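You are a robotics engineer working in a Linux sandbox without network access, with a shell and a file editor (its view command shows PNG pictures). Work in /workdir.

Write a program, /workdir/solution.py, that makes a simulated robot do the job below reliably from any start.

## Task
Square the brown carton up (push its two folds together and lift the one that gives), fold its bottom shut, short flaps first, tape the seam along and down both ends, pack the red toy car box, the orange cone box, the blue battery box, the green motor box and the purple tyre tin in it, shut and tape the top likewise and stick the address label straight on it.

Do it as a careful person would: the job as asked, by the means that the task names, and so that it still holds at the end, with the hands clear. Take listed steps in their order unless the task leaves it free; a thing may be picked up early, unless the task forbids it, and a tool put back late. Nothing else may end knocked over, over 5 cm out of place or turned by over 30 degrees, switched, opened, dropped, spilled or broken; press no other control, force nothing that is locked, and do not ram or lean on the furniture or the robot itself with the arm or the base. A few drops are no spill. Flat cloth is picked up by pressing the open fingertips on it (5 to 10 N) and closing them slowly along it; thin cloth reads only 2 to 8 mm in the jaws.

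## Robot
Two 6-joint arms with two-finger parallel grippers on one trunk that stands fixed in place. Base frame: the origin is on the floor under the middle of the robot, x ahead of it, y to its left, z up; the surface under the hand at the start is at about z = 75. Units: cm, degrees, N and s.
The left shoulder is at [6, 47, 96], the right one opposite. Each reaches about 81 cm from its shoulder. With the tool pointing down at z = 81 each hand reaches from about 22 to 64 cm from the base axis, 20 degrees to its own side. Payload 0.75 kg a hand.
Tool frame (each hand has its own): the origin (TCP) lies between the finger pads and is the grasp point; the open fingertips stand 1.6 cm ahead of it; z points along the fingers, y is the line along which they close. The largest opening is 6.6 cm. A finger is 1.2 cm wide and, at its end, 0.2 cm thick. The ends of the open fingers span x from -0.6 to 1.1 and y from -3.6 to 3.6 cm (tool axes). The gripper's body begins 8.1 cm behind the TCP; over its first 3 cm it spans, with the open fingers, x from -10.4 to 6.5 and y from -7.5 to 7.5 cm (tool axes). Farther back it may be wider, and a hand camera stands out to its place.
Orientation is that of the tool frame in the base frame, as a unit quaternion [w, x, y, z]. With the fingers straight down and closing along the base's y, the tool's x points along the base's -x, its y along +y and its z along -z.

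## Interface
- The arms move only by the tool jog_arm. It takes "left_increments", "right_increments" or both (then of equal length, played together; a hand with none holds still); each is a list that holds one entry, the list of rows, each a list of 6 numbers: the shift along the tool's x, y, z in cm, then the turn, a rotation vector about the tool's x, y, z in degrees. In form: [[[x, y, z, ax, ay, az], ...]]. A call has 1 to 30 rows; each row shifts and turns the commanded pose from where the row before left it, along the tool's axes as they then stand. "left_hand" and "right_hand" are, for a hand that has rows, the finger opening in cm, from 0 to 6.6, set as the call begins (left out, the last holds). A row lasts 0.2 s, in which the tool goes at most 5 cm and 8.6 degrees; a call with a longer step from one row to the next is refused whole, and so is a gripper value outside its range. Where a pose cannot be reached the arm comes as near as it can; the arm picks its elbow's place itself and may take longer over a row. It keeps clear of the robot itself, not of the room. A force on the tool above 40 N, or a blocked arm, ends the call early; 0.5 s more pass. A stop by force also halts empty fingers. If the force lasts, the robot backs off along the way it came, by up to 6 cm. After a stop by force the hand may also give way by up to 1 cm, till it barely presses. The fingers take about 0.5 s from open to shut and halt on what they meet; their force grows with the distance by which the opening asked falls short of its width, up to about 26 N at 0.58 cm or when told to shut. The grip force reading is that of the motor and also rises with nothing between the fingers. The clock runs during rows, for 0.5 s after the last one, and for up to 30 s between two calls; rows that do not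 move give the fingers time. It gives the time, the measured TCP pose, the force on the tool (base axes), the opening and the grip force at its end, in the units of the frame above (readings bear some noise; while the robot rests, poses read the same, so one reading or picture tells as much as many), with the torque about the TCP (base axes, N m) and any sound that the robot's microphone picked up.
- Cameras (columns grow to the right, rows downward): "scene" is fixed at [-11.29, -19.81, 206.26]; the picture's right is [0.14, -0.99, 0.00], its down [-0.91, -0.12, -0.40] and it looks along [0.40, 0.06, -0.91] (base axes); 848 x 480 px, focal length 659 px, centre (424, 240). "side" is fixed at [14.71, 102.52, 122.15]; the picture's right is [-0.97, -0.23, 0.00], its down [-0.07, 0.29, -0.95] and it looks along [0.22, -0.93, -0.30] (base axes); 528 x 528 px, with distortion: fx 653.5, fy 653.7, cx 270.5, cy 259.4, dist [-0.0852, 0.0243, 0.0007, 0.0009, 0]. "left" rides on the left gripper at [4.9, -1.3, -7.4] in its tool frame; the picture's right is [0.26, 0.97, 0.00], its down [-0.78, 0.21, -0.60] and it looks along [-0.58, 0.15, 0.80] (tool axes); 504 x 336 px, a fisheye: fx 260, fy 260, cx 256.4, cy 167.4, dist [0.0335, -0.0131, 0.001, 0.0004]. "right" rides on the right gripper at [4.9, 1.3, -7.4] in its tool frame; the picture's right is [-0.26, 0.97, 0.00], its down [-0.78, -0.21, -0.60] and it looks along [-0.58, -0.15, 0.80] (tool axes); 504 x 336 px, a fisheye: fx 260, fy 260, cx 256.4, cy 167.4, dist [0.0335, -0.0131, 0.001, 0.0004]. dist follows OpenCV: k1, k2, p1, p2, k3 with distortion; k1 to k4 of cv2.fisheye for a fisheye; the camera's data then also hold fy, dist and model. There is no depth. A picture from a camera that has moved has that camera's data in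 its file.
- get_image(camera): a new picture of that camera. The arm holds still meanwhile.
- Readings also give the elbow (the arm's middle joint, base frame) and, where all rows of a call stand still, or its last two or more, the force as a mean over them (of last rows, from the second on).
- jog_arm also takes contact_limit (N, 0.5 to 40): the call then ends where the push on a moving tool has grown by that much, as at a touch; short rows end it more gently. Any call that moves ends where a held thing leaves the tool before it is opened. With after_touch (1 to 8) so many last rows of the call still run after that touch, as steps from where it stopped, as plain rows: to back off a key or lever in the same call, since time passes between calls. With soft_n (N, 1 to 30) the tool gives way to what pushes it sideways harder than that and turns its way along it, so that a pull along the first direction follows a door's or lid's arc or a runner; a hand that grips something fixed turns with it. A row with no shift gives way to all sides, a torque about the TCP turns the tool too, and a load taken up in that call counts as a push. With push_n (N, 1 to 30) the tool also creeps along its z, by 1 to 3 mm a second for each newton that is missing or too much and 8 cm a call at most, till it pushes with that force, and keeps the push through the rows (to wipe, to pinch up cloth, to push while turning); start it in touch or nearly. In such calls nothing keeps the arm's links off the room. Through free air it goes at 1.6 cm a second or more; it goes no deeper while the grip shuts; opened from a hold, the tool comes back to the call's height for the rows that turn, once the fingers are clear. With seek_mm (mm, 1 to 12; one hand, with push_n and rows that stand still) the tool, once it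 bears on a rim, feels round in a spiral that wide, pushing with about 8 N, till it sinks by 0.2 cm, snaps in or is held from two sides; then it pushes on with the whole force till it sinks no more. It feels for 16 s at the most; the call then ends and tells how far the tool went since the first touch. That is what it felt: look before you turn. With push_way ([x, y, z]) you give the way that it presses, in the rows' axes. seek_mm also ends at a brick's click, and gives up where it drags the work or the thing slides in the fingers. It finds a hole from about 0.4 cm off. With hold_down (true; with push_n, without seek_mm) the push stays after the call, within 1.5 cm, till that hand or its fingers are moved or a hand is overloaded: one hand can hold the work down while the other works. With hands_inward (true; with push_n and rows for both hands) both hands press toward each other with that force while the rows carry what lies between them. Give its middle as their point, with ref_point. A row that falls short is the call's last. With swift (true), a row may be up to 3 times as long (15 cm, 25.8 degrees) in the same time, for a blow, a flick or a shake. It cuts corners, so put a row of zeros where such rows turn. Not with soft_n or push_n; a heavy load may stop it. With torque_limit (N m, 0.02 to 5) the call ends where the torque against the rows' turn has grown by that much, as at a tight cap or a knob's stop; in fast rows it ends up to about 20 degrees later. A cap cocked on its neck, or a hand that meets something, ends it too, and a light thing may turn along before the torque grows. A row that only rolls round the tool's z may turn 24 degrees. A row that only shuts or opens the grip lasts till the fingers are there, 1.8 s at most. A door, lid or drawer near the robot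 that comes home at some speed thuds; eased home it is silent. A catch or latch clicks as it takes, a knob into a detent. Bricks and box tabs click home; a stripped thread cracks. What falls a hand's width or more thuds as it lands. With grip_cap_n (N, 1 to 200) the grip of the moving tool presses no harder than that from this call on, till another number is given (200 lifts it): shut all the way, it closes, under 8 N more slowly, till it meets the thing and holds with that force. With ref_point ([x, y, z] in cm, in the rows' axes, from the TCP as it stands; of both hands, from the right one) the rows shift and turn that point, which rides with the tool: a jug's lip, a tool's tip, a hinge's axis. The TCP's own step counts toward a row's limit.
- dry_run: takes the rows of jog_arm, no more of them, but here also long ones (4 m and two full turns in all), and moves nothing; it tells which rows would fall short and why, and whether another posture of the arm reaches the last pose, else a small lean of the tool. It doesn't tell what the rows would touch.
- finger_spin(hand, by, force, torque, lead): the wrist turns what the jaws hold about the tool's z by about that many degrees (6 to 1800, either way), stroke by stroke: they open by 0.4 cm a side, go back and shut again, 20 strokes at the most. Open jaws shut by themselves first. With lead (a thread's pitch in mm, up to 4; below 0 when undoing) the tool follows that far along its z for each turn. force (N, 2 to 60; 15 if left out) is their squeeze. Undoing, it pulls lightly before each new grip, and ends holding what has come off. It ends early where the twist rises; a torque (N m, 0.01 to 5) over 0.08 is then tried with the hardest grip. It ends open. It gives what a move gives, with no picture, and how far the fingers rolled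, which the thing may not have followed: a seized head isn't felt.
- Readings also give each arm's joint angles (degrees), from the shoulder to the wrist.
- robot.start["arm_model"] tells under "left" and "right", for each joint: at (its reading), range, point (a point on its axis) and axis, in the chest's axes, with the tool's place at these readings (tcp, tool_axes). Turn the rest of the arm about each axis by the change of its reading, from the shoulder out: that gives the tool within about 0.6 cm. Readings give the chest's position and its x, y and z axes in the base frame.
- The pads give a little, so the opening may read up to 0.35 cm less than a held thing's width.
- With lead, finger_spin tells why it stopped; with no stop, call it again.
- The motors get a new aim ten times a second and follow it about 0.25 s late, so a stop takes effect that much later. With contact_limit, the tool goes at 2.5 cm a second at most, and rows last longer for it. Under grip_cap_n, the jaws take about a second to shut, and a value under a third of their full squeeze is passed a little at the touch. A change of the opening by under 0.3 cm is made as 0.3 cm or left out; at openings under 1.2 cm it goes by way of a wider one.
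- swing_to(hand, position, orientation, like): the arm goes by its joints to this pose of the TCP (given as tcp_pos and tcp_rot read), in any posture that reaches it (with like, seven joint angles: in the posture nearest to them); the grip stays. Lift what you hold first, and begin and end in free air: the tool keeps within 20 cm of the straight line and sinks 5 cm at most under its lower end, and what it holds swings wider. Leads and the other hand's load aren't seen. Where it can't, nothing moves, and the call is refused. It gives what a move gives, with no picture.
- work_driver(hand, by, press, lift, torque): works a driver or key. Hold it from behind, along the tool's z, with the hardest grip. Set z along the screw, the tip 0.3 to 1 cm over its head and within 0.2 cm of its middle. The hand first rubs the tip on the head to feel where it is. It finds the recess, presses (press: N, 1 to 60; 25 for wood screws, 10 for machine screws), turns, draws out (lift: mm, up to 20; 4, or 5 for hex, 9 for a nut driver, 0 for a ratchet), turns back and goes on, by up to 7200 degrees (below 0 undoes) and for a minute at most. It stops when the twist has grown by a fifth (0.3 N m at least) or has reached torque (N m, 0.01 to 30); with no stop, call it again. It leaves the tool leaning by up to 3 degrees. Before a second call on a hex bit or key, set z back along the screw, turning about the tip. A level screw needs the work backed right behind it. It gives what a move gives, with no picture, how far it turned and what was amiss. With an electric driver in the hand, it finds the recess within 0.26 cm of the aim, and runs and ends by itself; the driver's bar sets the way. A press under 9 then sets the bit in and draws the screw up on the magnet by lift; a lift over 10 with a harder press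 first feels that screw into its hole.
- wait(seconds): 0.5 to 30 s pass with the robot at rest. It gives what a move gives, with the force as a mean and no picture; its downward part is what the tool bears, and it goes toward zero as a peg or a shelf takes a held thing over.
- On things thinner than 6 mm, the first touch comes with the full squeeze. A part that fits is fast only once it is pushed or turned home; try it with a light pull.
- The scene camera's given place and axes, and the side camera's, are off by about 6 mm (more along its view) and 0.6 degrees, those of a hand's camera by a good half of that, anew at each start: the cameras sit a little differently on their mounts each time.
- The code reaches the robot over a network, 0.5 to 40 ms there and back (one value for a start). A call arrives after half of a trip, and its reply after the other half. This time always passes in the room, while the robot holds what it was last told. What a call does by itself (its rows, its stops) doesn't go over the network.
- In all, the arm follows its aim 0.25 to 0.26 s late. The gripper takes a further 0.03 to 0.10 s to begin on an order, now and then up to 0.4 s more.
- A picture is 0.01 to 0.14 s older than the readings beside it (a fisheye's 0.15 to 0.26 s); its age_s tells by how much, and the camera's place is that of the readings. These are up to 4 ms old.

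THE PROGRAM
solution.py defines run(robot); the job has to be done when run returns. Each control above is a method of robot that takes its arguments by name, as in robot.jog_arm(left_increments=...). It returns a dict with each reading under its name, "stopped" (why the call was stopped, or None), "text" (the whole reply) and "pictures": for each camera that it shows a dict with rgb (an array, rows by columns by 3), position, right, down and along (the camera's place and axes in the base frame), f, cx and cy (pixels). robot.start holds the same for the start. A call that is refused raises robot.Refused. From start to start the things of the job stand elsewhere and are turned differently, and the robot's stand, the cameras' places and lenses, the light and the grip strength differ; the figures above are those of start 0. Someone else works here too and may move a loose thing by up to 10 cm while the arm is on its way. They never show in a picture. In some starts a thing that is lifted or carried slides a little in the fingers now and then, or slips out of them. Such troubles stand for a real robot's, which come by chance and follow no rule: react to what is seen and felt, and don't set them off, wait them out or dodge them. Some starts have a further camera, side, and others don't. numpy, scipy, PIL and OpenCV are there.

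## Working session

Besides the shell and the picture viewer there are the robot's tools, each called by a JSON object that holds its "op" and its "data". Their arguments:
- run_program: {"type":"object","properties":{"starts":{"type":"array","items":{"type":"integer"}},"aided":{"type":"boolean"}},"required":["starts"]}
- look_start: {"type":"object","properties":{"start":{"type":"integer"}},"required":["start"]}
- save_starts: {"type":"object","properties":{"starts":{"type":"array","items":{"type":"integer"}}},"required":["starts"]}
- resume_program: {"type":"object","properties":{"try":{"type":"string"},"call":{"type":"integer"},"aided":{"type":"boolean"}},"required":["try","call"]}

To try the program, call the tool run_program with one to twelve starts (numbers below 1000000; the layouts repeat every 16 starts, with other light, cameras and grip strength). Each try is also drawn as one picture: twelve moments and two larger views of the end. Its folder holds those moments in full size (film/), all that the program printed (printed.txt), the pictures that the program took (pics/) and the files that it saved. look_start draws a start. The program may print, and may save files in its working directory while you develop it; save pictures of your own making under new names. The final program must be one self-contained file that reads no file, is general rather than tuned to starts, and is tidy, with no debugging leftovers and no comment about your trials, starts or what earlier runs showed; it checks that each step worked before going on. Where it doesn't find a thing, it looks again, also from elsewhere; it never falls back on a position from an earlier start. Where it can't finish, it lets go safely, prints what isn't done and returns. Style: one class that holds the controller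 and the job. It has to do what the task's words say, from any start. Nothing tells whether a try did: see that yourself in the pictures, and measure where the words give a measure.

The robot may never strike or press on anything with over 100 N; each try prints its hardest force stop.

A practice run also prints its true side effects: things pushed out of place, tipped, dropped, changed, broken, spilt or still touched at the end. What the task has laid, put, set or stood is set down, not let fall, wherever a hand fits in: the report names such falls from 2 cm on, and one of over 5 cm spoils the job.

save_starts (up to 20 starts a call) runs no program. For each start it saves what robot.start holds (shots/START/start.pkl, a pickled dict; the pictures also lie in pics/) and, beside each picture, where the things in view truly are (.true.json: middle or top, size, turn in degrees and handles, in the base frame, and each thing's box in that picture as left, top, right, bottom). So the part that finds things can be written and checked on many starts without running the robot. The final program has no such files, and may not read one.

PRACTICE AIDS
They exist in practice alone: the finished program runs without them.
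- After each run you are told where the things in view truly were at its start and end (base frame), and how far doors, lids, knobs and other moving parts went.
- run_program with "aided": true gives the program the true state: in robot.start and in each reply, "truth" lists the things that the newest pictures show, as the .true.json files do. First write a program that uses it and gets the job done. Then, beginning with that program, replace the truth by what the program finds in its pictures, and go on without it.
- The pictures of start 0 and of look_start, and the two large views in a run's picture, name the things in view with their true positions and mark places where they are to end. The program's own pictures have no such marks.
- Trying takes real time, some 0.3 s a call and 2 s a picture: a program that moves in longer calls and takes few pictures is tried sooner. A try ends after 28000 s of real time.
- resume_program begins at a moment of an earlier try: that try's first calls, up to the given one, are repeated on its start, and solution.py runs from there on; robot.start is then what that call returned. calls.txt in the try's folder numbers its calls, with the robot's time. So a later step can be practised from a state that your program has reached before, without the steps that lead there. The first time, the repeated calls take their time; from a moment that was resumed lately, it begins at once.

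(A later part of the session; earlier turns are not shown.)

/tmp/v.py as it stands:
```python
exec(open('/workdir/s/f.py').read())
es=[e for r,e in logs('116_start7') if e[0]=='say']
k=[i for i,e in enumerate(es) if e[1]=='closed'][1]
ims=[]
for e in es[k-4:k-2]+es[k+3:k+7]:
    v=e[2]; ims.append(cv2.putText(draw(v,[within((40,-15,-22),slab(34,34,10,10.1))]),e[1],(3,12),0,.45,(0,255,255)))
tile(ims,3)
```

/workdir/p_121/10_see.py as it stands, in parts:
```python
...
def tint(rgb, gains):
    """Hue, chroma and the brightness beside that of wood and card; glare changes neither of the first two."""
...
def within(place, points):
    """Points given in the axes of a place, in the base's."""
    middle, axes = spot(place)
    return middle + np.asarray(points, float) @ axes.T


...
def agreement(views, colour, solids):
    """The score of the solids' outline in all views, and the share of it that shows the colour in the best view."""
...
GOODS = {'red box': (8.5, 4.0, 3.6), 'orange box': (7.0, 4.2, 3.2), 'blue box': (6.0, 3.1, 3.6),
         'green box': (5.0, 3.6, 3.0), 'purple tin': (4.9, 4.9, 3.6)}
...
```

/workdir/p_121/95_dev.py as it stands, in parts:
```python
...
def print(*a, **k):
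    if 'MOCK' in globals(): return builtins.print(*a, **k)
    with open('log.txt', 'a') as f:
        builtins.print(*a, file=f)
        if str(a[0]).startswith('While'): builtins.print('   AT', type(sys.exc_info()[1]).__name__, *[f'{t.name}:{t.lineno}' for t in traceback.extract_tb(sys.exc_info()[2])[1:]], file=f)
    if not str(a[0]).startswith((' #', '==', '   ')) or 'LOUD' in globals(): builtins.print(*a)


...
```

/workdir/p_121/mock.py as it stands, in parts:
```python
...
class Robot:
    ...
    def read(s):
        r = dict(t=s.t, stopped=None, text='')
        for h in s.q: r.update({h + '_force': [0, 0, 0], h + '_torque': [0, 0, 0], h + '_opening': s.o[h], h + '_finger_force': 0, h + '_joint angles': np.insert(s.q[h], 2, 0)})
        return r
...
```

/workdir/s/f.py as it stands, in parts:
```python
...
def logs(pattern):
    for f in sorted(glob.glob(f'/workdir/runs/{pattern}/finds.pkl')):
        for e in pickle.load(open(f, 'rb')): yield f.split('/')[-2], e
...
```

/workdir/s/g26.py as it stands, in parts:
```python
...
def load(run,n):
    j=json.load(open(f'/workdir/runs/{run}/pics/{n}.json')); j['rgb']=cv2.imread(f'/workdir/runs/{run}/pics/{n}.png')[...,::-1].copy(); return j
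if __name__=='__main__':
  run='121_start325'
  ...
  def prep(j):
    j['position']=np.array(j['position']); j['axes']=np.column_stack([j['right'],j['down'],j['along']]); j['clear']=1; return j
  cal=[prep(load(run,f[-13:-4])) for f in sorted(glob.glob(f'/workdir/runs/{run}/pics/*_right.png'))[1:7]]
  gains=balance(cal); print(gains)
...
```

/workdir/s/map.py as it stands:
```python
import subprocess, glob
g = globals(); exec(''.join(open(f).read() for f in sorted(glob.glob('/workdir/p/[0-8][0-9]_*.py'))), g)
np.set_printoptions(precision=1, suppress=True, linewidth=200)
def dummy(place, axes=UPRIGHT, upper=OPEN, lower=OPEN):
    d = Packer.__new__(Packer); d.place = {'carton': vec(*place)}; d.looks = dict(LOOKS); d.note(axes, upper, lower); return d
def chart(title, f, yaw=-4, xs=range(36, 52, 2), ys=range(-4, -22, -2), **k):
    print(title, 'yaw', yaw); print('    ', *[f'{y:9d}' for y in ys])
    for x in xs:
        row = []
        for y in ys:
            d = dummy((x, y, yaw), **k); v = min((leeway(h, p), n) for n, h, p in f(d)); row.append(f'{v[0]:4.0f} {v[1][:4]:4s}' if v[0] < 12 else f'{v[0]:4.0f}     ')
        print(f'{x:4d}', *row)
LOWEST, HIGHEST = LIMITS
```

View /workdir/v/a.png

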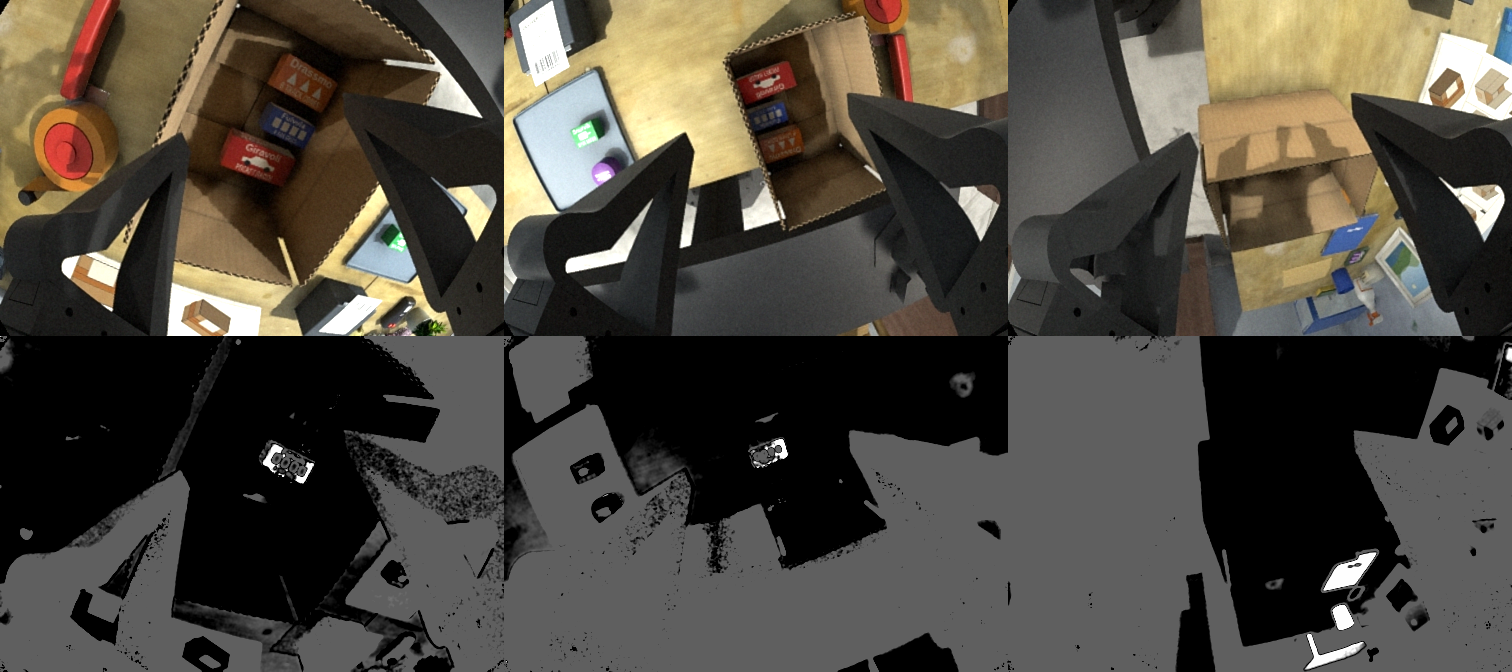

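```bash
cd /workdir; cat > s/g27.py <<'E'
exec(open('/workdir/s/g26.py').read().split("if __name__")[0])
import glob
rows=[]
for run in ('121_start333','121_start327'):
    ims=[]
    for f in sorted(glob.glob(f'/workdir/runs/{run}/pics/*_right.png'),key=lambda f:int(f.split('/')[-1].split('_')[0])):
        n=f.split('/')[-1][:-4]; j=json.load(open(f[:-3]+'json')); p=np.array(j['position']); a=np.array(j['along'])
        if int(n.split('_')[0])>150 and abs(a[0])>0.45 and p[2]<116 and p[1]>-32 and a[2]>-0.8:
            im=cv2.resize(cv2.imread(f)[30:250,110:400],None,fx=0.55,fy=0.55); cv2.putText(im,n[:-6],(2,12),0,0.45,(0,255,255),1); ims.append(im)
    while len(ims)%10: ims.append(ims[0]*0)
    rows+=[np.hstack(ims[i:i+10]) for i in range(0,len(ims),10)]
cv2.imwrite('/workdir/v/a.png',np.vstack(rows))
E
python s/g27.py; cat > s/g28.py <<'E'
exec(open('/workdir/s/f.py').read())
import collections
S=collections.defaultdict(list)
for run,e in logs('119*'):
    if e[0] in GOODS and len(e[3])==1 and e[3][0]['name']=='right':
        v=[dict(p,tint=tint(p['rgb'],e[4][p['name']])) for p in e[3]]
        S[e[0]].append(round(float(agreement(v,e[2][0],[within(e[1],p) for p in e[2][1]])[1]),2))
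for k in S: print(k,sorted(S[k]))
E
timeout 60 python s/g28.py
```

```text
red box [0.72, 0.75, 0.75, 0.77, 0.77, 0.77, 0.78, 0.79, 0.79]
orange box [0.7, 0.71, 0.73, 0.73, 0.74, 0.75, 0.75, 0.76, 0.76]
blue box [0.46, 0.47, 0.48, 0.49, 0.5, 0.5, 0.53, 0.54, 0.61]
green box [0.87, 0.88, 0.88, 0.89, 0.89, 0.89, 0.89, 0.9, 0.9]
purple tin [0.7, 0.72, 0.75, 0.76, 0.79, 0.8, 0.83, 0.86, 0.87]
```

View /workdir/v/a.png

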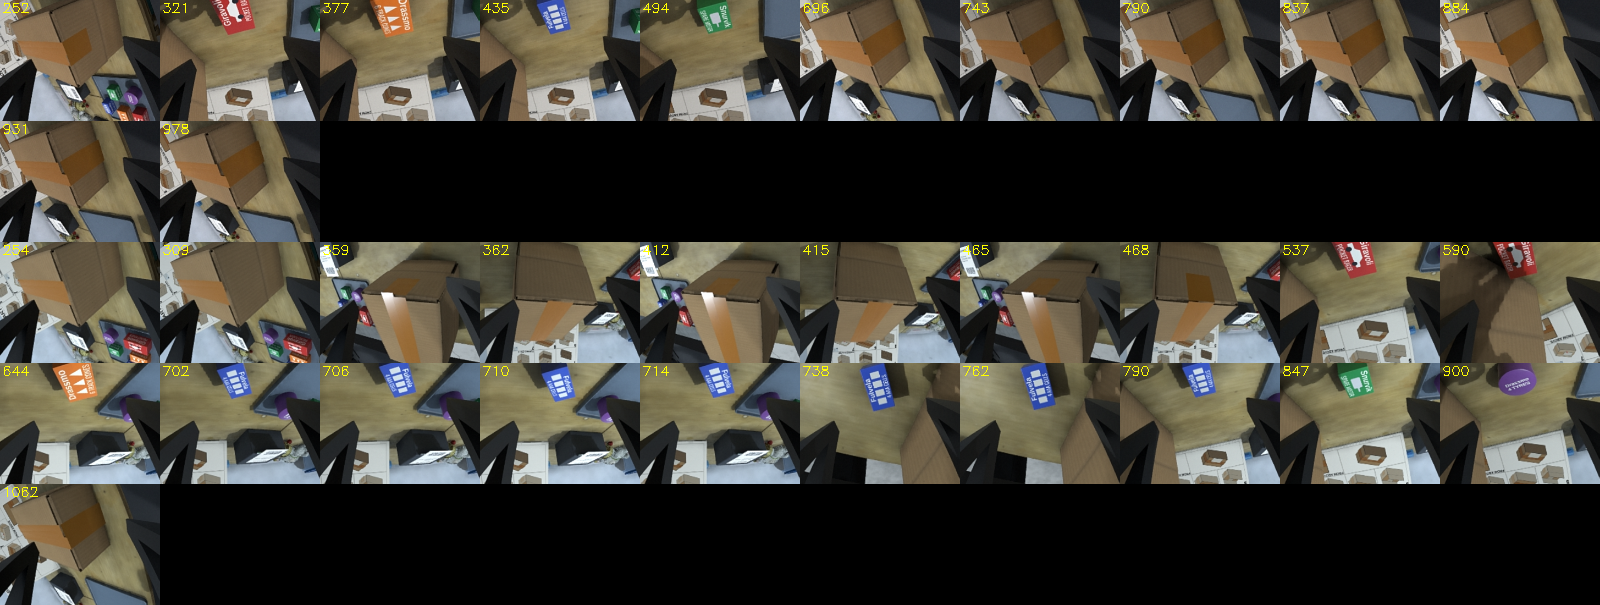

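```bash
cd /workdir; wc -l p/*.py; cat p/30_square.py; cat p/90_run.py
```

```text
   225 p/00_geo.py
   254 p/10_see.py
   229 p/20_move.py
   111 p/25_cal.py
   162 p/30_square.py
    97 p/33_carry.py
   148 p/35_flaps.py
   294 p/40_tape.py
   115 p/45_pack.py
    81 p/50_label.py
    74 p/90_run.py
    89 p/95_dev.py
    29 p/final.py
    53 p/mock.py
    37 p/mockpatch.py
  1998 total
    # ------------------------------------------------------------ the carton's state

    def note(self, axes, upper, lower):
        """Takes the carton to stand with these axes, turned by its heading, and with its flaps at these angles."""
        self.attitude, self.upper, self.lower = axes, upper, lower
        self.looks['carton'] = 'brown', resting(panels(axes, upper, lower))

    def body(self, place=None, axes=None):
        """The pose of the carton's middle, as it is or as it would rest at a place with these axes."""
        middle, level = spot(self.place['carton'] if place is None else place)
        axes = self.attitude if axes is None else axes
        return middle - panels(axes, self.upper, self.lower)[..., 2].min() * Z, level @ axes

    def at(self, along, across, high):
        """The point so far along the carton's seam, across it and above its upper short flaps' hinges."""
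        middle, axes = self.body()
        return middle + axes @ vec(along, across, RIM + high)

    def over_carton(self, place):
        """Whether a place lies within the upright carton's walls."""
        middle, axes = self.body()
        return np.all(np.abs((spot(place)[0] - middle) @ axes)[:2] < (11.3, 7.8))

    def finger(self, point, axes, across=0.0):
        """The pose for a fingertip at such a point, with tool axes given in the carton's."""
        return tip_at(self.at(*point), self.body()[1] @ axes, across)

    def stand_back(self):
        """Takes the hands to where their cameras see the carton from its sides; gives all cameras' pictures."""
        target = spot(self.place['carton'])[0] + 8 * Z
        self.travel(**{hand: easiest(hand, [self.viewpoint(hand, target, pointing(-azimuth * SIDE[hand], dip), 40)
                                            for dip in (42, 55) for azimuth in (90, 105)]) for hand in SIDE},
                    left_hand=6.6, right_hand=6.6)
        return [self.look(name) for name in ('scene', *SIDE)]

    def find_carton(self):
        """Finds the opened carton from above and from its sides; gives the angle between its walls.

        After it has been carried, it may stand as was meant or have fallen back to how it stood before.
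        """
        views = self.stand_back()
        if self.former:
            guises = (self.attitude, self.upper, self.lower), self.former
            found = [match(views, ('brown', resting(panels(*guise))), self.place['carton'], 18, 85) for guise in guises]
            self.say('guises', *[np.append(*result[:2]) for result in found], cams=())
            best = int(found[1][1] > found[0][1])
            self.note(*guises[best])
            self.place['carton'], self.former = found[best][0], None
        views = self.seek('carton', views)
        figures, score, share = fit(views, 'brown', lambda at: within(at, resting(panels(self.attitude, self.upper, self.lower, at[3]))),
                                    np.append(self.place['carton'], 88), vec(0.4, 0.4, 2, 3))
        self.place['carton'] = figures[:3]
        self.say('square', figures, score, share, cams=())
        return figures[3]

    # ------------------------------------------------------------ squaring the carton

    def stop_pose(self, place, along, inward, high, lean=26):
        """The left hand's pose with its shut fingers at the flat carton's left fold."""
        return tip_at(within(place, (along, 19.2 - inward, high + 0.25)), turn(Z, place[2]) @ pointing(-90, 90 - lean, 180))

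    def lift_pose(self, place, along, inward, high, lean=14):
        """The right hand's pose with the pad of its outer finger at the flat carton's right fold."""
        return tip_at(within(place, (along, inward - 18.5, high)), turn(Z, place[2]) @ turn(X, lean) @ DOWN, -3.3)

    def make_room(self):
        """Slides the flat carton to where it lies straight and both its folds can be got at."""
        sheet = block((-12.7, -18.6, 0.5), (12.7, 18.6, 0.5))

        def merit(place):
            hands = [hand_points(self.stop_pose(place, -3, -1, 0.3), 0), hand_points(self.lift_pose(place, -3, -1.5, 0.3))]
            return (3 * min(self.room(np.vstack([within(place, sheet), *hands]), 'carton'), 2) - 0.3 * abs(place[2])
                    - 0.2 * abs(place[0] - near) - max(near - place[0], 0) - 0.1 * abs(place[1] + 17))

        near = max(42, self.place['table'][0] + 13)
        for _ in range(4):
            above = self.viewpoint('right', spot(self.place['tape gun'])[0] - 8 * X, pointing(45, 70), 40)
            self.travel(right=above)
            views = [self.look('scene'), self.look('right')]
            self.seek('tape gun', views)
            self.seek('carton', views)
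            now = self.place['carton']
            best = max((vec(near + x, y, angle) for x in (0, 2) for y in range(-30, -5) for angle in (-8, 0, 8)), key=merit)
            if merit(now) > merit(best) - 1.5:
                return
            press = [tip_at(within(place, (-2, -4, 1)), turn(Z, place[2]) @ DOWN) for place in np.linspace(now, best, 6)]
            self.travel(right=shifted(press[0], 2 * Z), right_hand=6.6)
            sink = -(self.touch('right', press[0]) + 1.0) * Z
            self.move(right=[shifted(pose, sink) for pose in press], step=0.8, angle=3, touching=['right'])
            self.move(right=shifted(press[-1], 5 * Z), step=1)

    def square_up(self):
        """Pushes the two folds together, lifts the right one and takes it over till the walls stand square."""
        for height in (0.8, 0.65, 0.95, 0.5, 0.8):
            self.make_room()
            if self.raise_fold(self.place['carton'], height):
                return
        raise RuntimeError('the carton does not open')

    def raise_fold(self, place, height):
        """One go at it, with the right fingertip so high against its fold; tells whether the carton gave."""
        def left(inward, high, lean=26):
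            return self.stop_pose(place, -3, inward, high + level['left'], lean)

        def right(inward, high, lean=14):
            return self.lift_pose(place, -3, inward, high + level['right'], lean)

        def follow(*angles):
            squeeze = np.interp(angles, (2, 10, 25, 45, 70, 90), (0.5, 2.1, 2.1, 1.2, 0.7, 0.3))
            self.move(left=[left(np.interp(a, (2, 10, 45, 90), (-0.3, 0.6, 0.3, -0.5)), np.interp(a, (60, 78), (-0.3, 3)),
                                 np.interp(a, (60, 82), (26, 36))) for a in angles],
                      right=[right(first + 15 * (1 - cos(a)) + more, height - 0.5 + 15 * sin(a) - np.interp(a, (25, 60), (0, 1.3)),
                                   np.interp(a, (30, 90), (14, 4))) for a, more in zip(angles, squeeze)],
                      step=0.7, touching=SIDE)

        def span():
            return np.linalg.norm(self.tip('left') - self.tip('right', -3.3))

        level = dict.fromkeys(SIDE, 0)
        self.travel(left=left(-1, 4), right=right(-1.5, 4), left_hand=0, right_hand=6.6)
        self.move(left=left(-1, 1.5), right=right(-1.5, 1.5), step=1)
        level['left'], level['right'] = -self.touch('left', left(-1, 0)), -self.touch('right', right(-1.5, 0))
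        self.move(left=left(-0.8, 0), right=right(-1.5, height), step=0.5)
        self.move(left=left(-0.3, -0.3), right=right(-0.6, height), step=0.4, touching=SIDE)
        first = self.touch('right', right(-0.6, height), turn(Z, place[2]) @ Y, 3.5, needed=False) - 0.6
        flat = span()
        self.say('at folds', level, first, flat)
        if first < 2:
            follow(*range(4, 17, 2))
            follow(*range(19, 38, 3))
            self.say('pushed', span() - flat)
        if first >= 2 or not 0.8 < flat - span() < 4.5 or self.lag('right') @ Y > -0.4:
            self.move(left=[left(-0.8, 0)] * 2 + [left(-1, 5)], right=[right(1, 2), right(-1.5, 2), right(-1.5, 5)], step=0.7)
            return False
        follow(*range(40, 62, 3))
        follow(*range(64, 92, 3))
        self.say('arc')
        top = vec(*self.tip('right', 3.3)[:2], TABLE + 15.75 + level['right'])
        self.move(right=pushing(tip_at(top, turn(Z, place[2]) @ turn(X, -4) @ DOWN, 3.3), (0, 3, -19)), angle=2)
        self.move(left=[left(-2, 5, 36), left(-6, 12, 36)], step=1.5)
        self.say('held')
        self.place['carton'] = vec(*within(place, (0, 7.6 + first, 0))[:2], place[2])
        self.note(LYING, OPEN, OPEN)
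        return True

    def lock_square(self):
        """Folds in the left short flap, which keeps the walls square."""
        place = self.place['carton']

        def push(angle, out=0.5):
            point = (-4.65 - 5.5 * cos(angle) - out * sin(angle), 11.3 - 5.5 * sin(angle) + out * cos(angle), 8)
            return tip_at(within(place, point), turn(Z, place[2]) @ pointing(-30, 20))

        self.travel(left=shifted(push(-20), 5 * Y + 4 * Z))
        self.move(left=push(-20))
        self.move(left=[pushing(push(angle), np.interp(angle, (0, 35), (0, 4)) * vec(sin(angle), -cos(angle), 0))
                        for angle in range(-10, 101, 10)], step=1)
        self.say('flap')
        self.move(left=[push(70), push(30, 1.5), shifted(push(-20), 3 * Y + 2 * Z), shifted(push(-20), 5 * Y + 7 * Z)], step=1.5)
        self.move(right=[shifted(self.aim['right'], up * Z) for up in (0, 1, 6)], step=1)
        self.note(LYING, (48, 0, 0, 0), OPEN)


    # ------------------------------------------------------------ the job

    def steps(self):
        return [('finding the things', self.get_bearings), ('squaring the carton up', self.open_up),
                ('standing it up', self.stand_up), ('folding its bottom shut', self.fold_shut), ('taping its bottom', self.seal),
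                ('turning it over', self.turn_over),
                *[(f'packing the {name}', lambda name=name: self.pack(name)) for name in GOODS],
                ('folding its top shut', self.fold_top), ('taping its top', self.seal), ('sticking the label on', self.stick_label)]

    def open_up(self):
        if self.attitude is None:
            self.square_up()
            self.lock_square()
        require(self.find_carton() > 72, 'its walls do not stand square')

    def fold_top(self):
        self.find_carton()
        self.fold_shut()

    def withdraw(self):
        """Puts down what the hands still hold, notes where they lost the rest, and draws them back."""
        self.last = self.robot.wait(seconds=1)
        for hand in SIDE:
            point, axes = self.aim[hand] = self.pose(hand)
            self.rebase(hand)
            if hand in self.held and self.opening(hand) < 1:
                self.place[self.held.pop(hand)[0]] = (point + axes @ np.vstack([TIP, self.load[hand]]).mean(0)) * (1, 1, 0)
                self.load[hand], self.weight[hand], self.contact[hand] = np.zeros((0, 3)), [], TIP
        free = [hand for hand in SIDE if hand not in self.held]
        for hand in free:
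            point, axes = self.aim[hand]
            self.grip(hand, min(self.opening(hand) + 1.5, 6.6))
            away = point + (6 * Z if axes[2, 2] < -0.75 else 2 * Z - 4 * axes[:, 2]), axes
            if leeway(hand, away) > 6:
                self.move(**{hand: away}, step=1.5)
        for hand in free:
            self.park(hand)
        for _, put_down in list(self.held.values()):
            put_down()
        self.park()

    def recover(self):
        """After a mishap: frees the hands, and looks at how things now are."""
        self.withdraw()
        if self.gun_astray:
            self.right_gun()
        elif self.attitude is not None:
            self.seek('tape gun', [self.look('scene')])
        if self.attitude is not None:
            self.find_carton()

    def attempt(self, what, step):
        """Does a step, beginning anew after each mishap; tells whether it got done."""
        for again in range(TRIES):
            try:
                if again:
                    self.recover()
                step()
                return True
            except Exception as error:
                print(f'While {what}: {error}')
        return False

    def work(self):
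        """Does the steps in their order; where one cannot be done, lets go and tells what is left."""
        steps = self.steps()
        while steps and self.attempt(*steps[0]):
            del steps[0]
        if steps:
            self.attempt('letting go', self.withdraw)
            print('Not done:', ', '.join(what for what, _ in steps))
        else:
            print('The parcel is packed, taped and labelled.')
```

```bash
cd /workdir; cat p/35_flaps.py; cat p/33_carry.py
```

```text
    # ------------------------------------------------------------ folding an end shut

    def on_near_flap(self, angle, off=0.0):
        """The left hand's pose with its shut fingers on the near short flap at this angle, or so far off it."""
        radius, out = np.interp(angle, (30, 100), (5.2, 3.9)), 0.3 + off
        pose = self.finger((-11.3 + radius * sin(angle) - out * cos(angle), np.interp(angle, (80, 102), (-1, 1)),
                            radius * cos(angle) + out * sin(angle)), pointing(-25, 42, -60))
        force = 0 if off else np.interp(angle, (0, 35, 70, 102), (0, 4, 4, 7))
        return pushing(pose, self.body()[1] @ (force * vec(cos(angle), 0, -sin(angle))))

    def on_far_flap(self, angle, off=0.0, astride=False):
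        """The right hand's pose with the farther of its open fingers on the far short flap at this angle, or so far off it.

        Astride, it is the nearer finger, and the farther one ends up against the far wall.
        """
        radius = (np.interp(angle, (102, 104), (4.9, 6.4)) if astride
                  else np.interp(angle, (30, 95), (5.5, 5.7 if self.upper[0] else 6.6)))
        lean, dip = np.interp(angle, (20, 90), (28, 12)), np.interp(angle * astride, (30, 100), (78, 90))
        pose = self.finger((11.3 - radius * sin(angle) + (0.3 + off) * cos(angle), -1, radius * cos(angle) + (0.2 + off) * sin(angle)),
                           turn(X, lean) @ pointing(0, dip, 90), -3.3 if astride else 3.3)
        force = 0 if off else np.interp(angle - self.upper[0], (0, 35, 105), (0, 26, 38)) / radius
        return pushing(pose, self.body()[1] @ (force * vec(-cos(angle), 0, -sin(angle))))

    def wedging(self, along, high, force=0):
        """The right hand's pose with its open fingers between the short flaps' edges."""
        return pushing(self.finger((along, -3.6, high), pointing(0, 86, 90)), -force * Z)

    def on_long_flap(self, hand, angle, force=0.0, up=0.0, along=None, dip=15):
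        """The pose with the flank of the shut fingers on the edge of the hand's long flap, bearing down on it."""
        side, level = SIDE[hand], self.body()[1]
        axes = level @ pointing(-78 * side, np.interp(angle, (55, 85), (dip, 26)), 180)
        if along is None:
            along = -5.5 if hand == 'left' else 0
        edge = self.at(along, side * 7.7 * (1 - sin(angle)), 0.45 + 7.7 * cos(angle) + 0.17 * sin(angle) + up)
        return pushing((edge - axes @ vec(-1.2, 0, -0.4), axes), -force * Z)

    def crease(self, hand, first, last):
        """Folds the hand's long flap on between these angles."""
        self.move(**{hand: [self.on_long_flap(hand, angle, np.interp(angle, (35, 60, 85), (8.5, 6, 5.5)))
                            for angle in range(first, last + 1, 5)]}, step=0.7)
        self.say(f'{hand} {last}')
        require(self.lag(hand)[2] < (1.2 if last < 60 else 1.5), f'the {hand} flap is jammed')

    def let_go(self, hand):
        """Lets the hand's long flap come up gently, and leaves it."""
        self.move(**{hand: [self.on_long_flap(hand, angle, np.interp(angle, (45, 80), (0, 4))) for angle in range(80, 34, -5)]
                     + [self.on_long_flap(hand, 20, up=3), shifted(self.on_long_flap(hand, 0, up=6), 4 * SIDE[hand] * Y)]}, step=1.5)

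    def spread_long_flaps(self):
        """Bends both long flaps outward, since one that leans in blocks the short flaps."""
        def hooking(*stations):
            return {hand: [self.on_long_flap(hand, angle, force, up, 0, 45) for angle, force, up in stations] for hand in SIDE}

        self.travel(**{hand: poses[0] for hand, poses in hooking((16, 0, 4)).items()}, left_hand=0, right_hand=0)
        self.move(**hooking((16, 0, 0), (0, 2, 0), (-19, 4, 0), (-19, 4, 0), (0, 0, 1), (5, 0, 4)), step=0.5)
        self.find_carton()

    def slid(self):
        """Finds the carton anew while its short flaps are held down; tells how far it has slid."""
        before = self.place['carton']
        self.note(UPRIGHT, (90, 90, 0, 0), self.lower)
        self.find('carton', [self.look('scene')], 6, 10)
        self.note(UPRIGHT, (55, 55, 0, 0), self.lower)
        return apart(before, self.place['carton'])

    def fold_short_flaps(self):
        """Folds both short flaps in, and leaves the right hand's open fingers holding them down."""
        near = [self.on_near_flap(min(angle + max(angle - 50, 0) / 3, 102)) for angle in range(-15, 106, 8)]
        creased = self.upper[0] > 0       # then the far flap cannot bear against the push on the near one
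        far = [self.on_far_flap(angle, astride=creased) for angle in ((*range(30, 103, 8), 104) if creased else range(-15, 90, 8))]
        self.travel(left=self.on_near_flap(-25, 3), right=shifted(far[0], 4.5 * Z), left_hand=0, right_hand=6.6)
        self.confirm('carton')
        if creased:
            self.move(left=near[0], right=far, step=1)
            self.say('pinned')
        self.move(left=near, right=None if creased else far, step=1)
        self.say('near')
        for extra in (3, 6, 9):
            if self.lag('left')[2] > 0.8:
                self.move(left=pushing(near[-1], near[-1][2] - extra * Z))
                self.say('harder')
        if creased:
            self.move(right=[shifted(far[-1], 5 * Z), self.on_far_flap(70, 2), self.on_far_flap(75), self.on_far_flap(87)], step=1)
        self.say('short flaps')
        require(self.slid() < 2.8, 'the carton has slid away from the near flap')
        self.move(right=[self.wedging(2.3, -0.5, 5), self.wedging(2, -1.5, 5), self.wedging(1, -1.8, 4)], step=0.7)
        self.say('far down')
        self.move(right=self.wedging(0, -3, 4), step=0.5)
        self.say('wedge')
        self.move(left=[self.on_near_flap(90, 1.5), self.on_near_flap(30, 5), self.on_near_flap(20, 9)], step=1.5)
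        self.say('wedged')

    def fold_shut(self):
        """Folds the upper end's short flaps in and the left flap over them, which keeps them down; then the right flap."""
        if not self.upper[2]:
            self.bring(self.bench())
            if self.jammed and not self.upper[0]:
                self.spread_long_flaps()
            jammed_before, self.jammed = self.jammed, True
            self.fold_short_flaps()
            try:
                self.slid()
                self.travel(left=self.on_long_flap('left', 0, up=3))
                self.move(left=self.on_long_flap('left', 0), step=1)
                self.crease('left', 0, 40)
            finally:
                self.grip('right', 2)       # open, the fingers would jam between the rising flaps
                self.say('closed wedge')
                self.move(right=[self.wedging(0, -2), self.wedging(0, 11), shifted(self.wedging(0, 15), -7 * Y)], step=2)
            self.say('out')
            self.crease('left', 45, 55)
            self.crease('left', 60, 85)
            self.jammed = jammed_before
            self.note(UPRIGHT, (90, 90, 42, 0), self.lower)
            self.let_go('left')
            self.find_carton()
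        self.travel(right=self.on_long_flap('right', 0, up=3), right_hand=0)
        self.confirm('carton')
        self.move(right=self.on_long_flap('right', 0), step=1)
        self.crease('right', 0, 85)
        self.note(UPRIGHT, AJAR, self.lower)
        self.let_go('right')
        self.find_carton()

    def on_face(self, angle, off=0.0):
        """The right hand's pose with its shut fingertips on the creased right flap at this angle, or so far off it."""
        out, force = 0.65 + off, 0 if off else np.interp(angle, (40, 90), (0, 8))
        pose = self.finger((5.5, 5 * sin(angle) - out * cos(angle) - 7.7, 0.45 + 5 * cos(angle) + out * sin(angle)),
                           pointing(80, 55, 180))
        return pushing(pose, self.body()[1] @ (force * vec(0, cos(angle), -sin(angle))))

    def holding(self, along, across, high, force=0, dip=28):
        """The left hand's pose with its shut fingers laid over the long flaps."""
        return pushing(self.finger((along, across, 1.35 + high), pointing(-80, dip, 180)), -force * Z)

    def hold_shut(self):
        """Closes both long flaps, the right one ahead, and leaves the left hand pressing on their seam."""
        self.travel(left=self.on_long_flap('left', 20, up=3, along=-3), right=self.on_face(20, 3), left_hand=0, right_hand=0)
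        self.confirm('carton')
        angles = range(30, 91, 5)
        self.note(UPRIGHT, SHUT, self.lower)
        self.former = UPRIGHT, AJAR, self.lower
        self.move(left=[self.on_long_flap('left', angle, np.interp(angle, (35, 85), (0, 6)), along=-3) for angle in angles],
                  right=[self.on_face(min(30 + 1.3 * (angle - 30), 90)) for angle in angles], step=0.7)
        self.say('closed')
        self.move(left=[self.holding(-3, -2.4, 0, 8), self.holding(-3, -2.4, 0, 21)], step=0.5)
        self.move(right=[self.on_face(90, 0.5), self.on_face(90, 3), shifted(self.on_face(90, 7), -12 * Y)], step=2)
        self.say('held')

    # ------------------------------------------------------------ moving the carton

    def tray_edge(self):
        return within(self.place['tray'], LOOKS['tray'][1][0])[:, 1].min()

    def bench(self):
        """The place at which both hands can work on the carton's upper end."""
        return vec(np.interp(self.place['table'][0], (15, 23, 31, 37), (36, 41, 41, 46)), min(-12, self.tray_edge() - 13.5), -5)

    def berth(self):
        """The place at which the carton is packed."""
        return vec(self.bench()[0] - 2, min(-19, self.tray_edge() - 27), 0)

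    def course(self, place, tip=0, yaw=0, lift=2.0):
        """The poses by which the carton goes to a place just above the table, tipped forward and turned on the way."""
        poses, start = [], self.place['carton']
        for t in np.linspace(0, 1, 13):
            axes = turn(Z, yaw * np.interp(t, (0.3, 1), (0, 1))) @ turn(Y, tip * np.interp(t, (0, 0.7), (0, 1))) @ self.attitude
            poses.append(shifted(self.body(start + t * (place - start), axes), lift * Z))
        self.place['carton'], self.former = place, (self.attitude, self.upper, self.lower)
        self.note(axes, self.upper, self.lower)
        return poses + [self.body()]

    def carry(self, along, slant, place, **way):
        """Takes the carton to a place by its upper right flap, gripped so far along it with the tool at this slant."""
        grasp = turn(Y, -slant) @ DOWN

        def on_flap(body, back=0.0):
            return body[0] + body[1] @ (vec(along, -7.7, 10.6) - back * grasp[:, 2]), body[1] @ grasp

        self.travel(right=shifted(on_flap(self.body(), 6), 1.5 * Z), right_hand=6.6)
        self.confirm('carton')
        self.move(right=[shifted(on_flap(self.body(), 1.5), 1.0 * Z), on_flap(self.body())], step=1.5)
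        self.grip('right', 0, touching=['right'], grip_cap_n=200)
        self.say('taken', self.opening('right'))
        require(0.12 < self.opening('right') < 0.8, 'the flap is not between the fingers')
        self.move(right=[on_flap(body) for body in self.course(place, **way)], step=1.5, angle=5, touching=['right'])
        self.say('carried', self.opening('right'))
        self.grip('right', 4)
        self.move(right=on_flap(self.body(), 6))
        self.find_carton()

    def upright(self):
        return self.attitude[2, 2] > 0.5

    def bring(self, place):
        """Takes the upright carton to a place, unless it is about there."""
        def there():
            return apart(self.place['carton'], place) < 4.5 and abs(self.place['carton'][2] - place[2]) < 13

        if not there():
            self.carry(0, 10, place, lift=0.2 if self.lower == SHUT else 2)
        require(there(), 'the carton has not come to its place')

    def stand_up(self):
        """Stands the lying carton on its far end, with its seam away from the robot."""
        if not self.upright():
            self.carry(1, 20, self.bench(), tip=90, yaw=-90)
        require(self.upright(), 'the carton has not stood up')

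    def tip_forward(self):
        """Takes the carton between both hands and sets it on its far wall."""
        def clasping(bodies, gap, force=0):
            return {hand: [pushing(tip_at(middle + axes @ vec(1.2 * side - 3.4, side * (7.85 + gap), 0.5),
                                          axes @ pointing(-90 * side, 0, -10 * side)), -side * force * axes[:, 1])
                           for middle, axes in bodies] for hand, side in SIDE.items()}

        self.travel(**{hand: shifted(poses[0], 4 * Z) for hand, poses in clasping([self.body()], 4).items()}, left_hand=6.6, right_hand=6.6)
        self.confirm('carton')
        self.move(**clasping([self.body()], 1.5), step=1.5)
        for gap in np.arange(0.6, -2.5, -0.4):
            self.move(**clasping([self.body()], gap), step=0.5, touching=SIDE)
            held = (self.lag('left') - self.lag('right'))[1]
            if held > 1:
                break
        require(held > 1, 'the carton is not between the hands')
        gap += held / 2
        self.move(**clasping([self.body()], gap, 7), step=0.5)
        self.say('clasped', gap, held)
        course = self.course(self.place['carton'] * (1, 1, 0), tip=90)
        leaving = clasping([self.body()], gap), clasping([self.body()], 4)
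        self.note(turn(Y, -90), OPEN, SHUT)
        self.move(**clasping(course, gap, 7), step=1, angle=4)
        self.say('tipped')
        self.move(**leaving[0], step=0.5, touching=SIDE)
        self.move(**leaving[1], step=1)
        self.find_carton()

    def turn_over(self):
        """Sets the carton on its far wall and then on its taped end, at the place for packing."""
        if self.upper == SHUT:
            self.tip_forward()
        if not self.upright():
            self.carry(2, -12, self.berth(), tip=90)
        require(self.upright() and self.lower == SHUT, 'the carton has not turned over')
```

```bash
cd /workdir; cat p/25_cal.py; sed -n 1,90p p/10_see.py
```

```text
    # ------------------------------------------------------------ finding things

    def find(self, name, views, reach=12, turned=20):
        """Looks for a thing around its place in these pictures; tells whether it shows there."""
        place, _, share = match(views, self.looks[name], self.place[name], reach, turned)
        shows = share > (0.35 if name in GOODS else 0.5)
        if shows:
            self.place[name] = place
        return shows

    def seek(self, name, views, reach=12, turned=20):
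        """Finds a thing in these pictures, or else farther off and from elsewhere; gives the pictures that showed it."""
        for toward in ((0, 0, 1), (-1, 0, 1), (0, 1, 1), (0, -1, 1), None):
            if self.find(name, views, reach, turned):
                return views
            require(toward, f'the {name} is not to be seen')
            hand, reach, turned = 'left' if self.place[name][1] > -5 else 'right', np.maximum(reach, 20), max(turned, 45)
            self.park()
            views = [self.look('scene')]
            self.travel(**{hand: self.vantage(hand, spot(self.place[name])[0], unit(toward), 45), hand + '_hand': 6.6})
            views.append(self.look(hand))

    def confirm(self, name):
        """Makes sure from above that a thing has not been moved since it was found."""
        views, before = [self.look('scene')], self.place[name]
        colour, solids = self.looks[name]
        place, score, _ = match(views, self.looks[name], before, 12, 14)
        gain = score - agreement(views, colour, [within(before, points) for points in solids])[0]
        self.say('confirm', apart(place, before), gain, cams=())
        if apart(place, before) > 1.5 and gain > 20 + 10 * apart(place, before):
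            self.place[name] = place
            raise RuntimeError(f'the {name} has been moved')

    def take_stock(self, overview):
        """Finds the table's edge and the things of the job."""
        plane = grid(vec(35, -5, TABLE), np.eye(3), (22, 55), 4)
        wood = np.percentile(sample(overview, plane, likeness(overview, 'yellow')), 75, axis=0)
        self.place['table'] = vec(plane[0, np.argmin(np.cumsum(wood - 0.3)), 0], 0, 0)
        for name, middle, reach, turned in (('carton', (45, -15), (20, 30), 45), ('purple tin', (42, 10), (24, 35), 0),
                                            ('label', (55, 5), (22, 35), 40), ('tape gun', (48, -48), (20, 22), 50)):
            self.place[name] = vec(*middle, 0)
            self.seek(name, [overview], reach, turned)
        for name in GOODS:
            self.place[name] = self.place['purple tin']
            self.seek(name, [overview], 22, 90)
        self.place['tray'] = np.mean([self.place[name] for name in GOODS], axis=0) * (1, 1, 0)
        self.seek('tray', [overview], 8, 90)

    def get_bearings(self):
        """Finds the things, and learns where the hands and the cameras truly are."""
        for _ in range(3):
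            self.park()
            self.gains['scene'] = balance([self.look('scene')])
            overview, views = self.look('scene'), []
            self.take_stock(overview)
            amber = cv2.dilate((likeness(overview, 'amber') > 0).astype('uint8'), np.ones((7, 7)))
            self.no_amber = amber * unhidden(overview, [within(self.place['tape gun'], slab(44, 14, 0, 6))]) == 0
            for hand, share, tilts in (
                    ('left', 0.3, ((0, 40, -120), (-60, 60, 0), (-120, 40, -120), (30, 40, 120), (-90, 40, 120), (0, 60, -60))),
                    ('right', 0.7, ((60, 60, 0), (90, 60, -60), (0, 45, 120), (-30, 60, -120), (120, 40, 120), (90, 40, -120)))):
                target = spot((1 - share) * self.place['tray'] + share * self.place['carton'])[0]
                for tilt in tilts:
                    pose = self.viewpoint(hand, target, pointing(*tilt), 34)
                    if leeway(hand, pose) > 4 and self.deficit(hand, pose) < 0:
                        self.travel(**{hand: pose})
                        views.append(self.look(hand))
                self.gains[hand] = balance([seen for seen in views if seen['name'] == hand])
                self.park(hand)
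            if self.calibrate(overview, views):
                return self.take_stock(self.look('scene'))
        raise RuntimeError('the cameras do not agree')

    def calibrate(self, overview, views):
        """Finds the errors of joints and cameras that make the views agree with the overview; tells whether they do."""
        spreads = np.r_[[1.2, 0.6, 0.8, 2.5, 1.6, 0.8] * 2, [0.5, 0.5, 0.8, 0.5, 0.5, 0.5], [0.3] * 12]
        marks = [(pixel(overview, within(self.place[name], point)), within(self.place[name], point), name, half)
                 for name in MARKS for point, half in MARKS[name]]
        first = np.array([mark[1] for mark in marks])

        def arranged(errors):
            parts = (errors * spreads).reshape(5, 6)
            offset, camera_error = dict(zip(SIDE, parts)), dict(zip(('scene', *SIDE), parts[2:]))
            scene, *hands = [self.placed(seen, offset, camera_error) for seen in (overview, *views)]
            rays = (first - overview['position']) @ overview['axes'] @ scene['axes'].T
            return offset, camera_error, scene, hands, cast(scene, scene['position'] + rays, first)

        def misses(errors):
            *_, hands, points = arranged(errors)
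            return np.vstack([pixel(seen, points[list(found)]) - np.reshape(list(found.values()), (-1, 2))
                              for seen, found in zip(hands, sightings)])

        def residuals(errors):
            miss = misses(errors) / tolerance
            square = (miss ** 2).sum(1, keepdims=True) + 1e-9
            return np.append(2 * miss * np.sqrt(np.log1p(square) / square), errors)

        errors = np.zeros(len(spreads))
        for reach, tolerances in ((6, (12, 4)), (2, (2,)), (1, (1.5,))):
            _, _, scene, hands, points = arranged(errors)
            sightings = [{index: at for index, (point, (_, _, name, half)) in enumerate(zip(points, marks))
                          if (at := recognise(scene, seen, point, turn(Z, self.place[name][2]), half, reach)) is not None}
                         for seen in hands]
            for tolerance in tolerances:
                errors = least_squares(residuals, errors, ftol=1e-4).x
        self.offset, self.camera_error = arranged(errors)[:2]
        for hand in SIDE:
            self.aim[hand] = self.pose(hand)
        owners = np.repeat([seen['name'] for seen in views], [len(found) for found in sightings])
        good = np.linalg.norm(misses(errors), axis=1) < 2
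        return all(good[owners == hand].sum() >= max(12, 0.6 * (owners == hand).sum()) for hand in SIDE)



def cast(camera, points, origin, normal=Z):
    """Where the camera's rays through the points meet a plane whose normal points toward it."""
    rays = points - camera['position']
    return camera['position'] + rays * (((origin - camera['position']) @ normal) / np.minimum(rays @ normal, -0.5))[..., None]


# ---------------------------------------------------------------- colours and outlines

WOOD = vec(1.116, 1, 0.719)                             # the table's colour, which serves as a white balance
COLOURS = {'red': (0, 18, 0.42, 9), 'orange': (40, 19, 0.55, 9), 'blue': (-108, 25, 0.35, 9),
           'green': (145, 35, 0.3, 9), 'purple': (-62, 25, 0.35, 9), 'brown': (46, 13, 0.2, 0.7),
           'amber': (21, 38, 0.55, 9),
           'grey': (-127, 45, 0.07, 0.3), 'yellow': (75, 22, 0.17, 0.7)}    # hue, its leeway, least and most chroma


def balance(views):
    """What a camera's colours must be multiplied by, going by the bare wood in its pictures."""
    plane = grid(vec(48, -5, TABLE), np.eye(3), (20, 60), 1)
    logs = np.log(np.vstack([sample(seen, plane, cv2.blur(seen['rgb'], (3, 3))).reshape(-1, 3) for seen in views]) + 0.5)
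    ratios = logs[logs[:, 1] > 3.7] - logs[logs[:, 1] > 3.7, 1:2]
    ratios = ratios[(np.abs(ratios - np.log(WOOD)) < (0.25, 1, 0.2)).all(1)]
    wood = np.percentile(ratios, 20, axis=0)
    for _ in range(8):
        wood = np.median(ratios[np.abs(ratios[:, 0] - wood[0]) < 0.04], axis=0)
    return WOOD / np.exp(wood)


def tint(rgb, gains):
    """Hue, chroma and the brightness beside that of wood and card; glare changes neither of the first two."""
    red, green, blue = cv2.split(cv2.GaussianBlur((rgb * gains).astype('float32'), (0, 0), 0.7))
    hue, chroma = heading((red - green, green - blue)), np.hypot(red - green, green - blue)
    light = (red + green + blue) / 3 + 2
    level = np.percentile(np.append(light[(np.abs(hue - 60) < 22) & (chroma > 0.2 * light) & (light > 30)], 90), 65)
    return hue, chroma / np.minimum(light, level), light / level


def likeness(seen, colour):
    """From 1 for the colour down to -1 for another; greys, as of the robot or of print, hardly count."""
    hue, chroma, light = seen['tint']
    if colour == 'white':
        depth = np.minimum((light - 1.2) / 0.35, (0.2 - chroma / light) / 0.06)
    else:
        middle, slack, least, most = COLOURS[colour]
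        depth = np.minimum((slack - np.abs(wrapped(hue - middle))) / 6,
                           np.minimum(chroma - least, most - chroma) / (0.25 * least))
    if colour == 'orange':      # card in deep shade is as vivid, but yellower
        depth = np.minimum(depth, (np.interp(light, (0.5, 0.85), (34, 65)) - hue) / 6)
    other = np.interp(chroma / np.maximum(light, 1) ** 2, (0.15, 0.25), (0.25, 1))
    return ((np.clip(0.5 + depth / 2, 0, 1) * (1 + other) - other) * seen['clear']).astype('float32')


def unhidden(seen, solids):
    """1 for the pixels that none of the convex solids covers, else 0."""
    mask = np.ones(seen['rgb'].shape[:2], 'uint8')
    for points in solids:
        cv2.fillConvexPoly(mask, cv2.convexHull(np.round(pixel(seen, points)).astype('int32')), 0)
    return mask


def corners(low, high):
    return block(low, high, 1000)


def slab(length, width, low, high):
    return corners((-length / 2, -width / 2, low), (length / 2, width / 2, high))


def drum(radius, low, high):
    return np.array([(radius * cos(a), radius * sin(a), z) for a in range(0, 360, 20) for z in (low, high)])


def spot(place):
    """The pose on the table that a place, which is x, y and a heading, stands for."""
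    return vec(place[0], place[1], TABLE), turn(Z, place[2])


def within(place, points):
    """Points given in the axes of a place, in the base's."""
    middle, axes = spot(place)
    return middle + np.asarray(points, float) @ axes.T


def outline(camera, solids, plane):
    """How much of each cell of a grid the convex solids cover, as the camera sees them."""
    mask, cell = np.zeros(plane.shape[:2], 'uint8'), np.array([plane[0, 1], plane[1, 0]]) - plane[0, 0]
    normal = unit(np.cross(*cell))
    for points in solids:
        flat = (cast(camera, points, plane[0, 0], normal) - plane[0, 0]) @ cell.T / (cell[0] @ cell[0])
```

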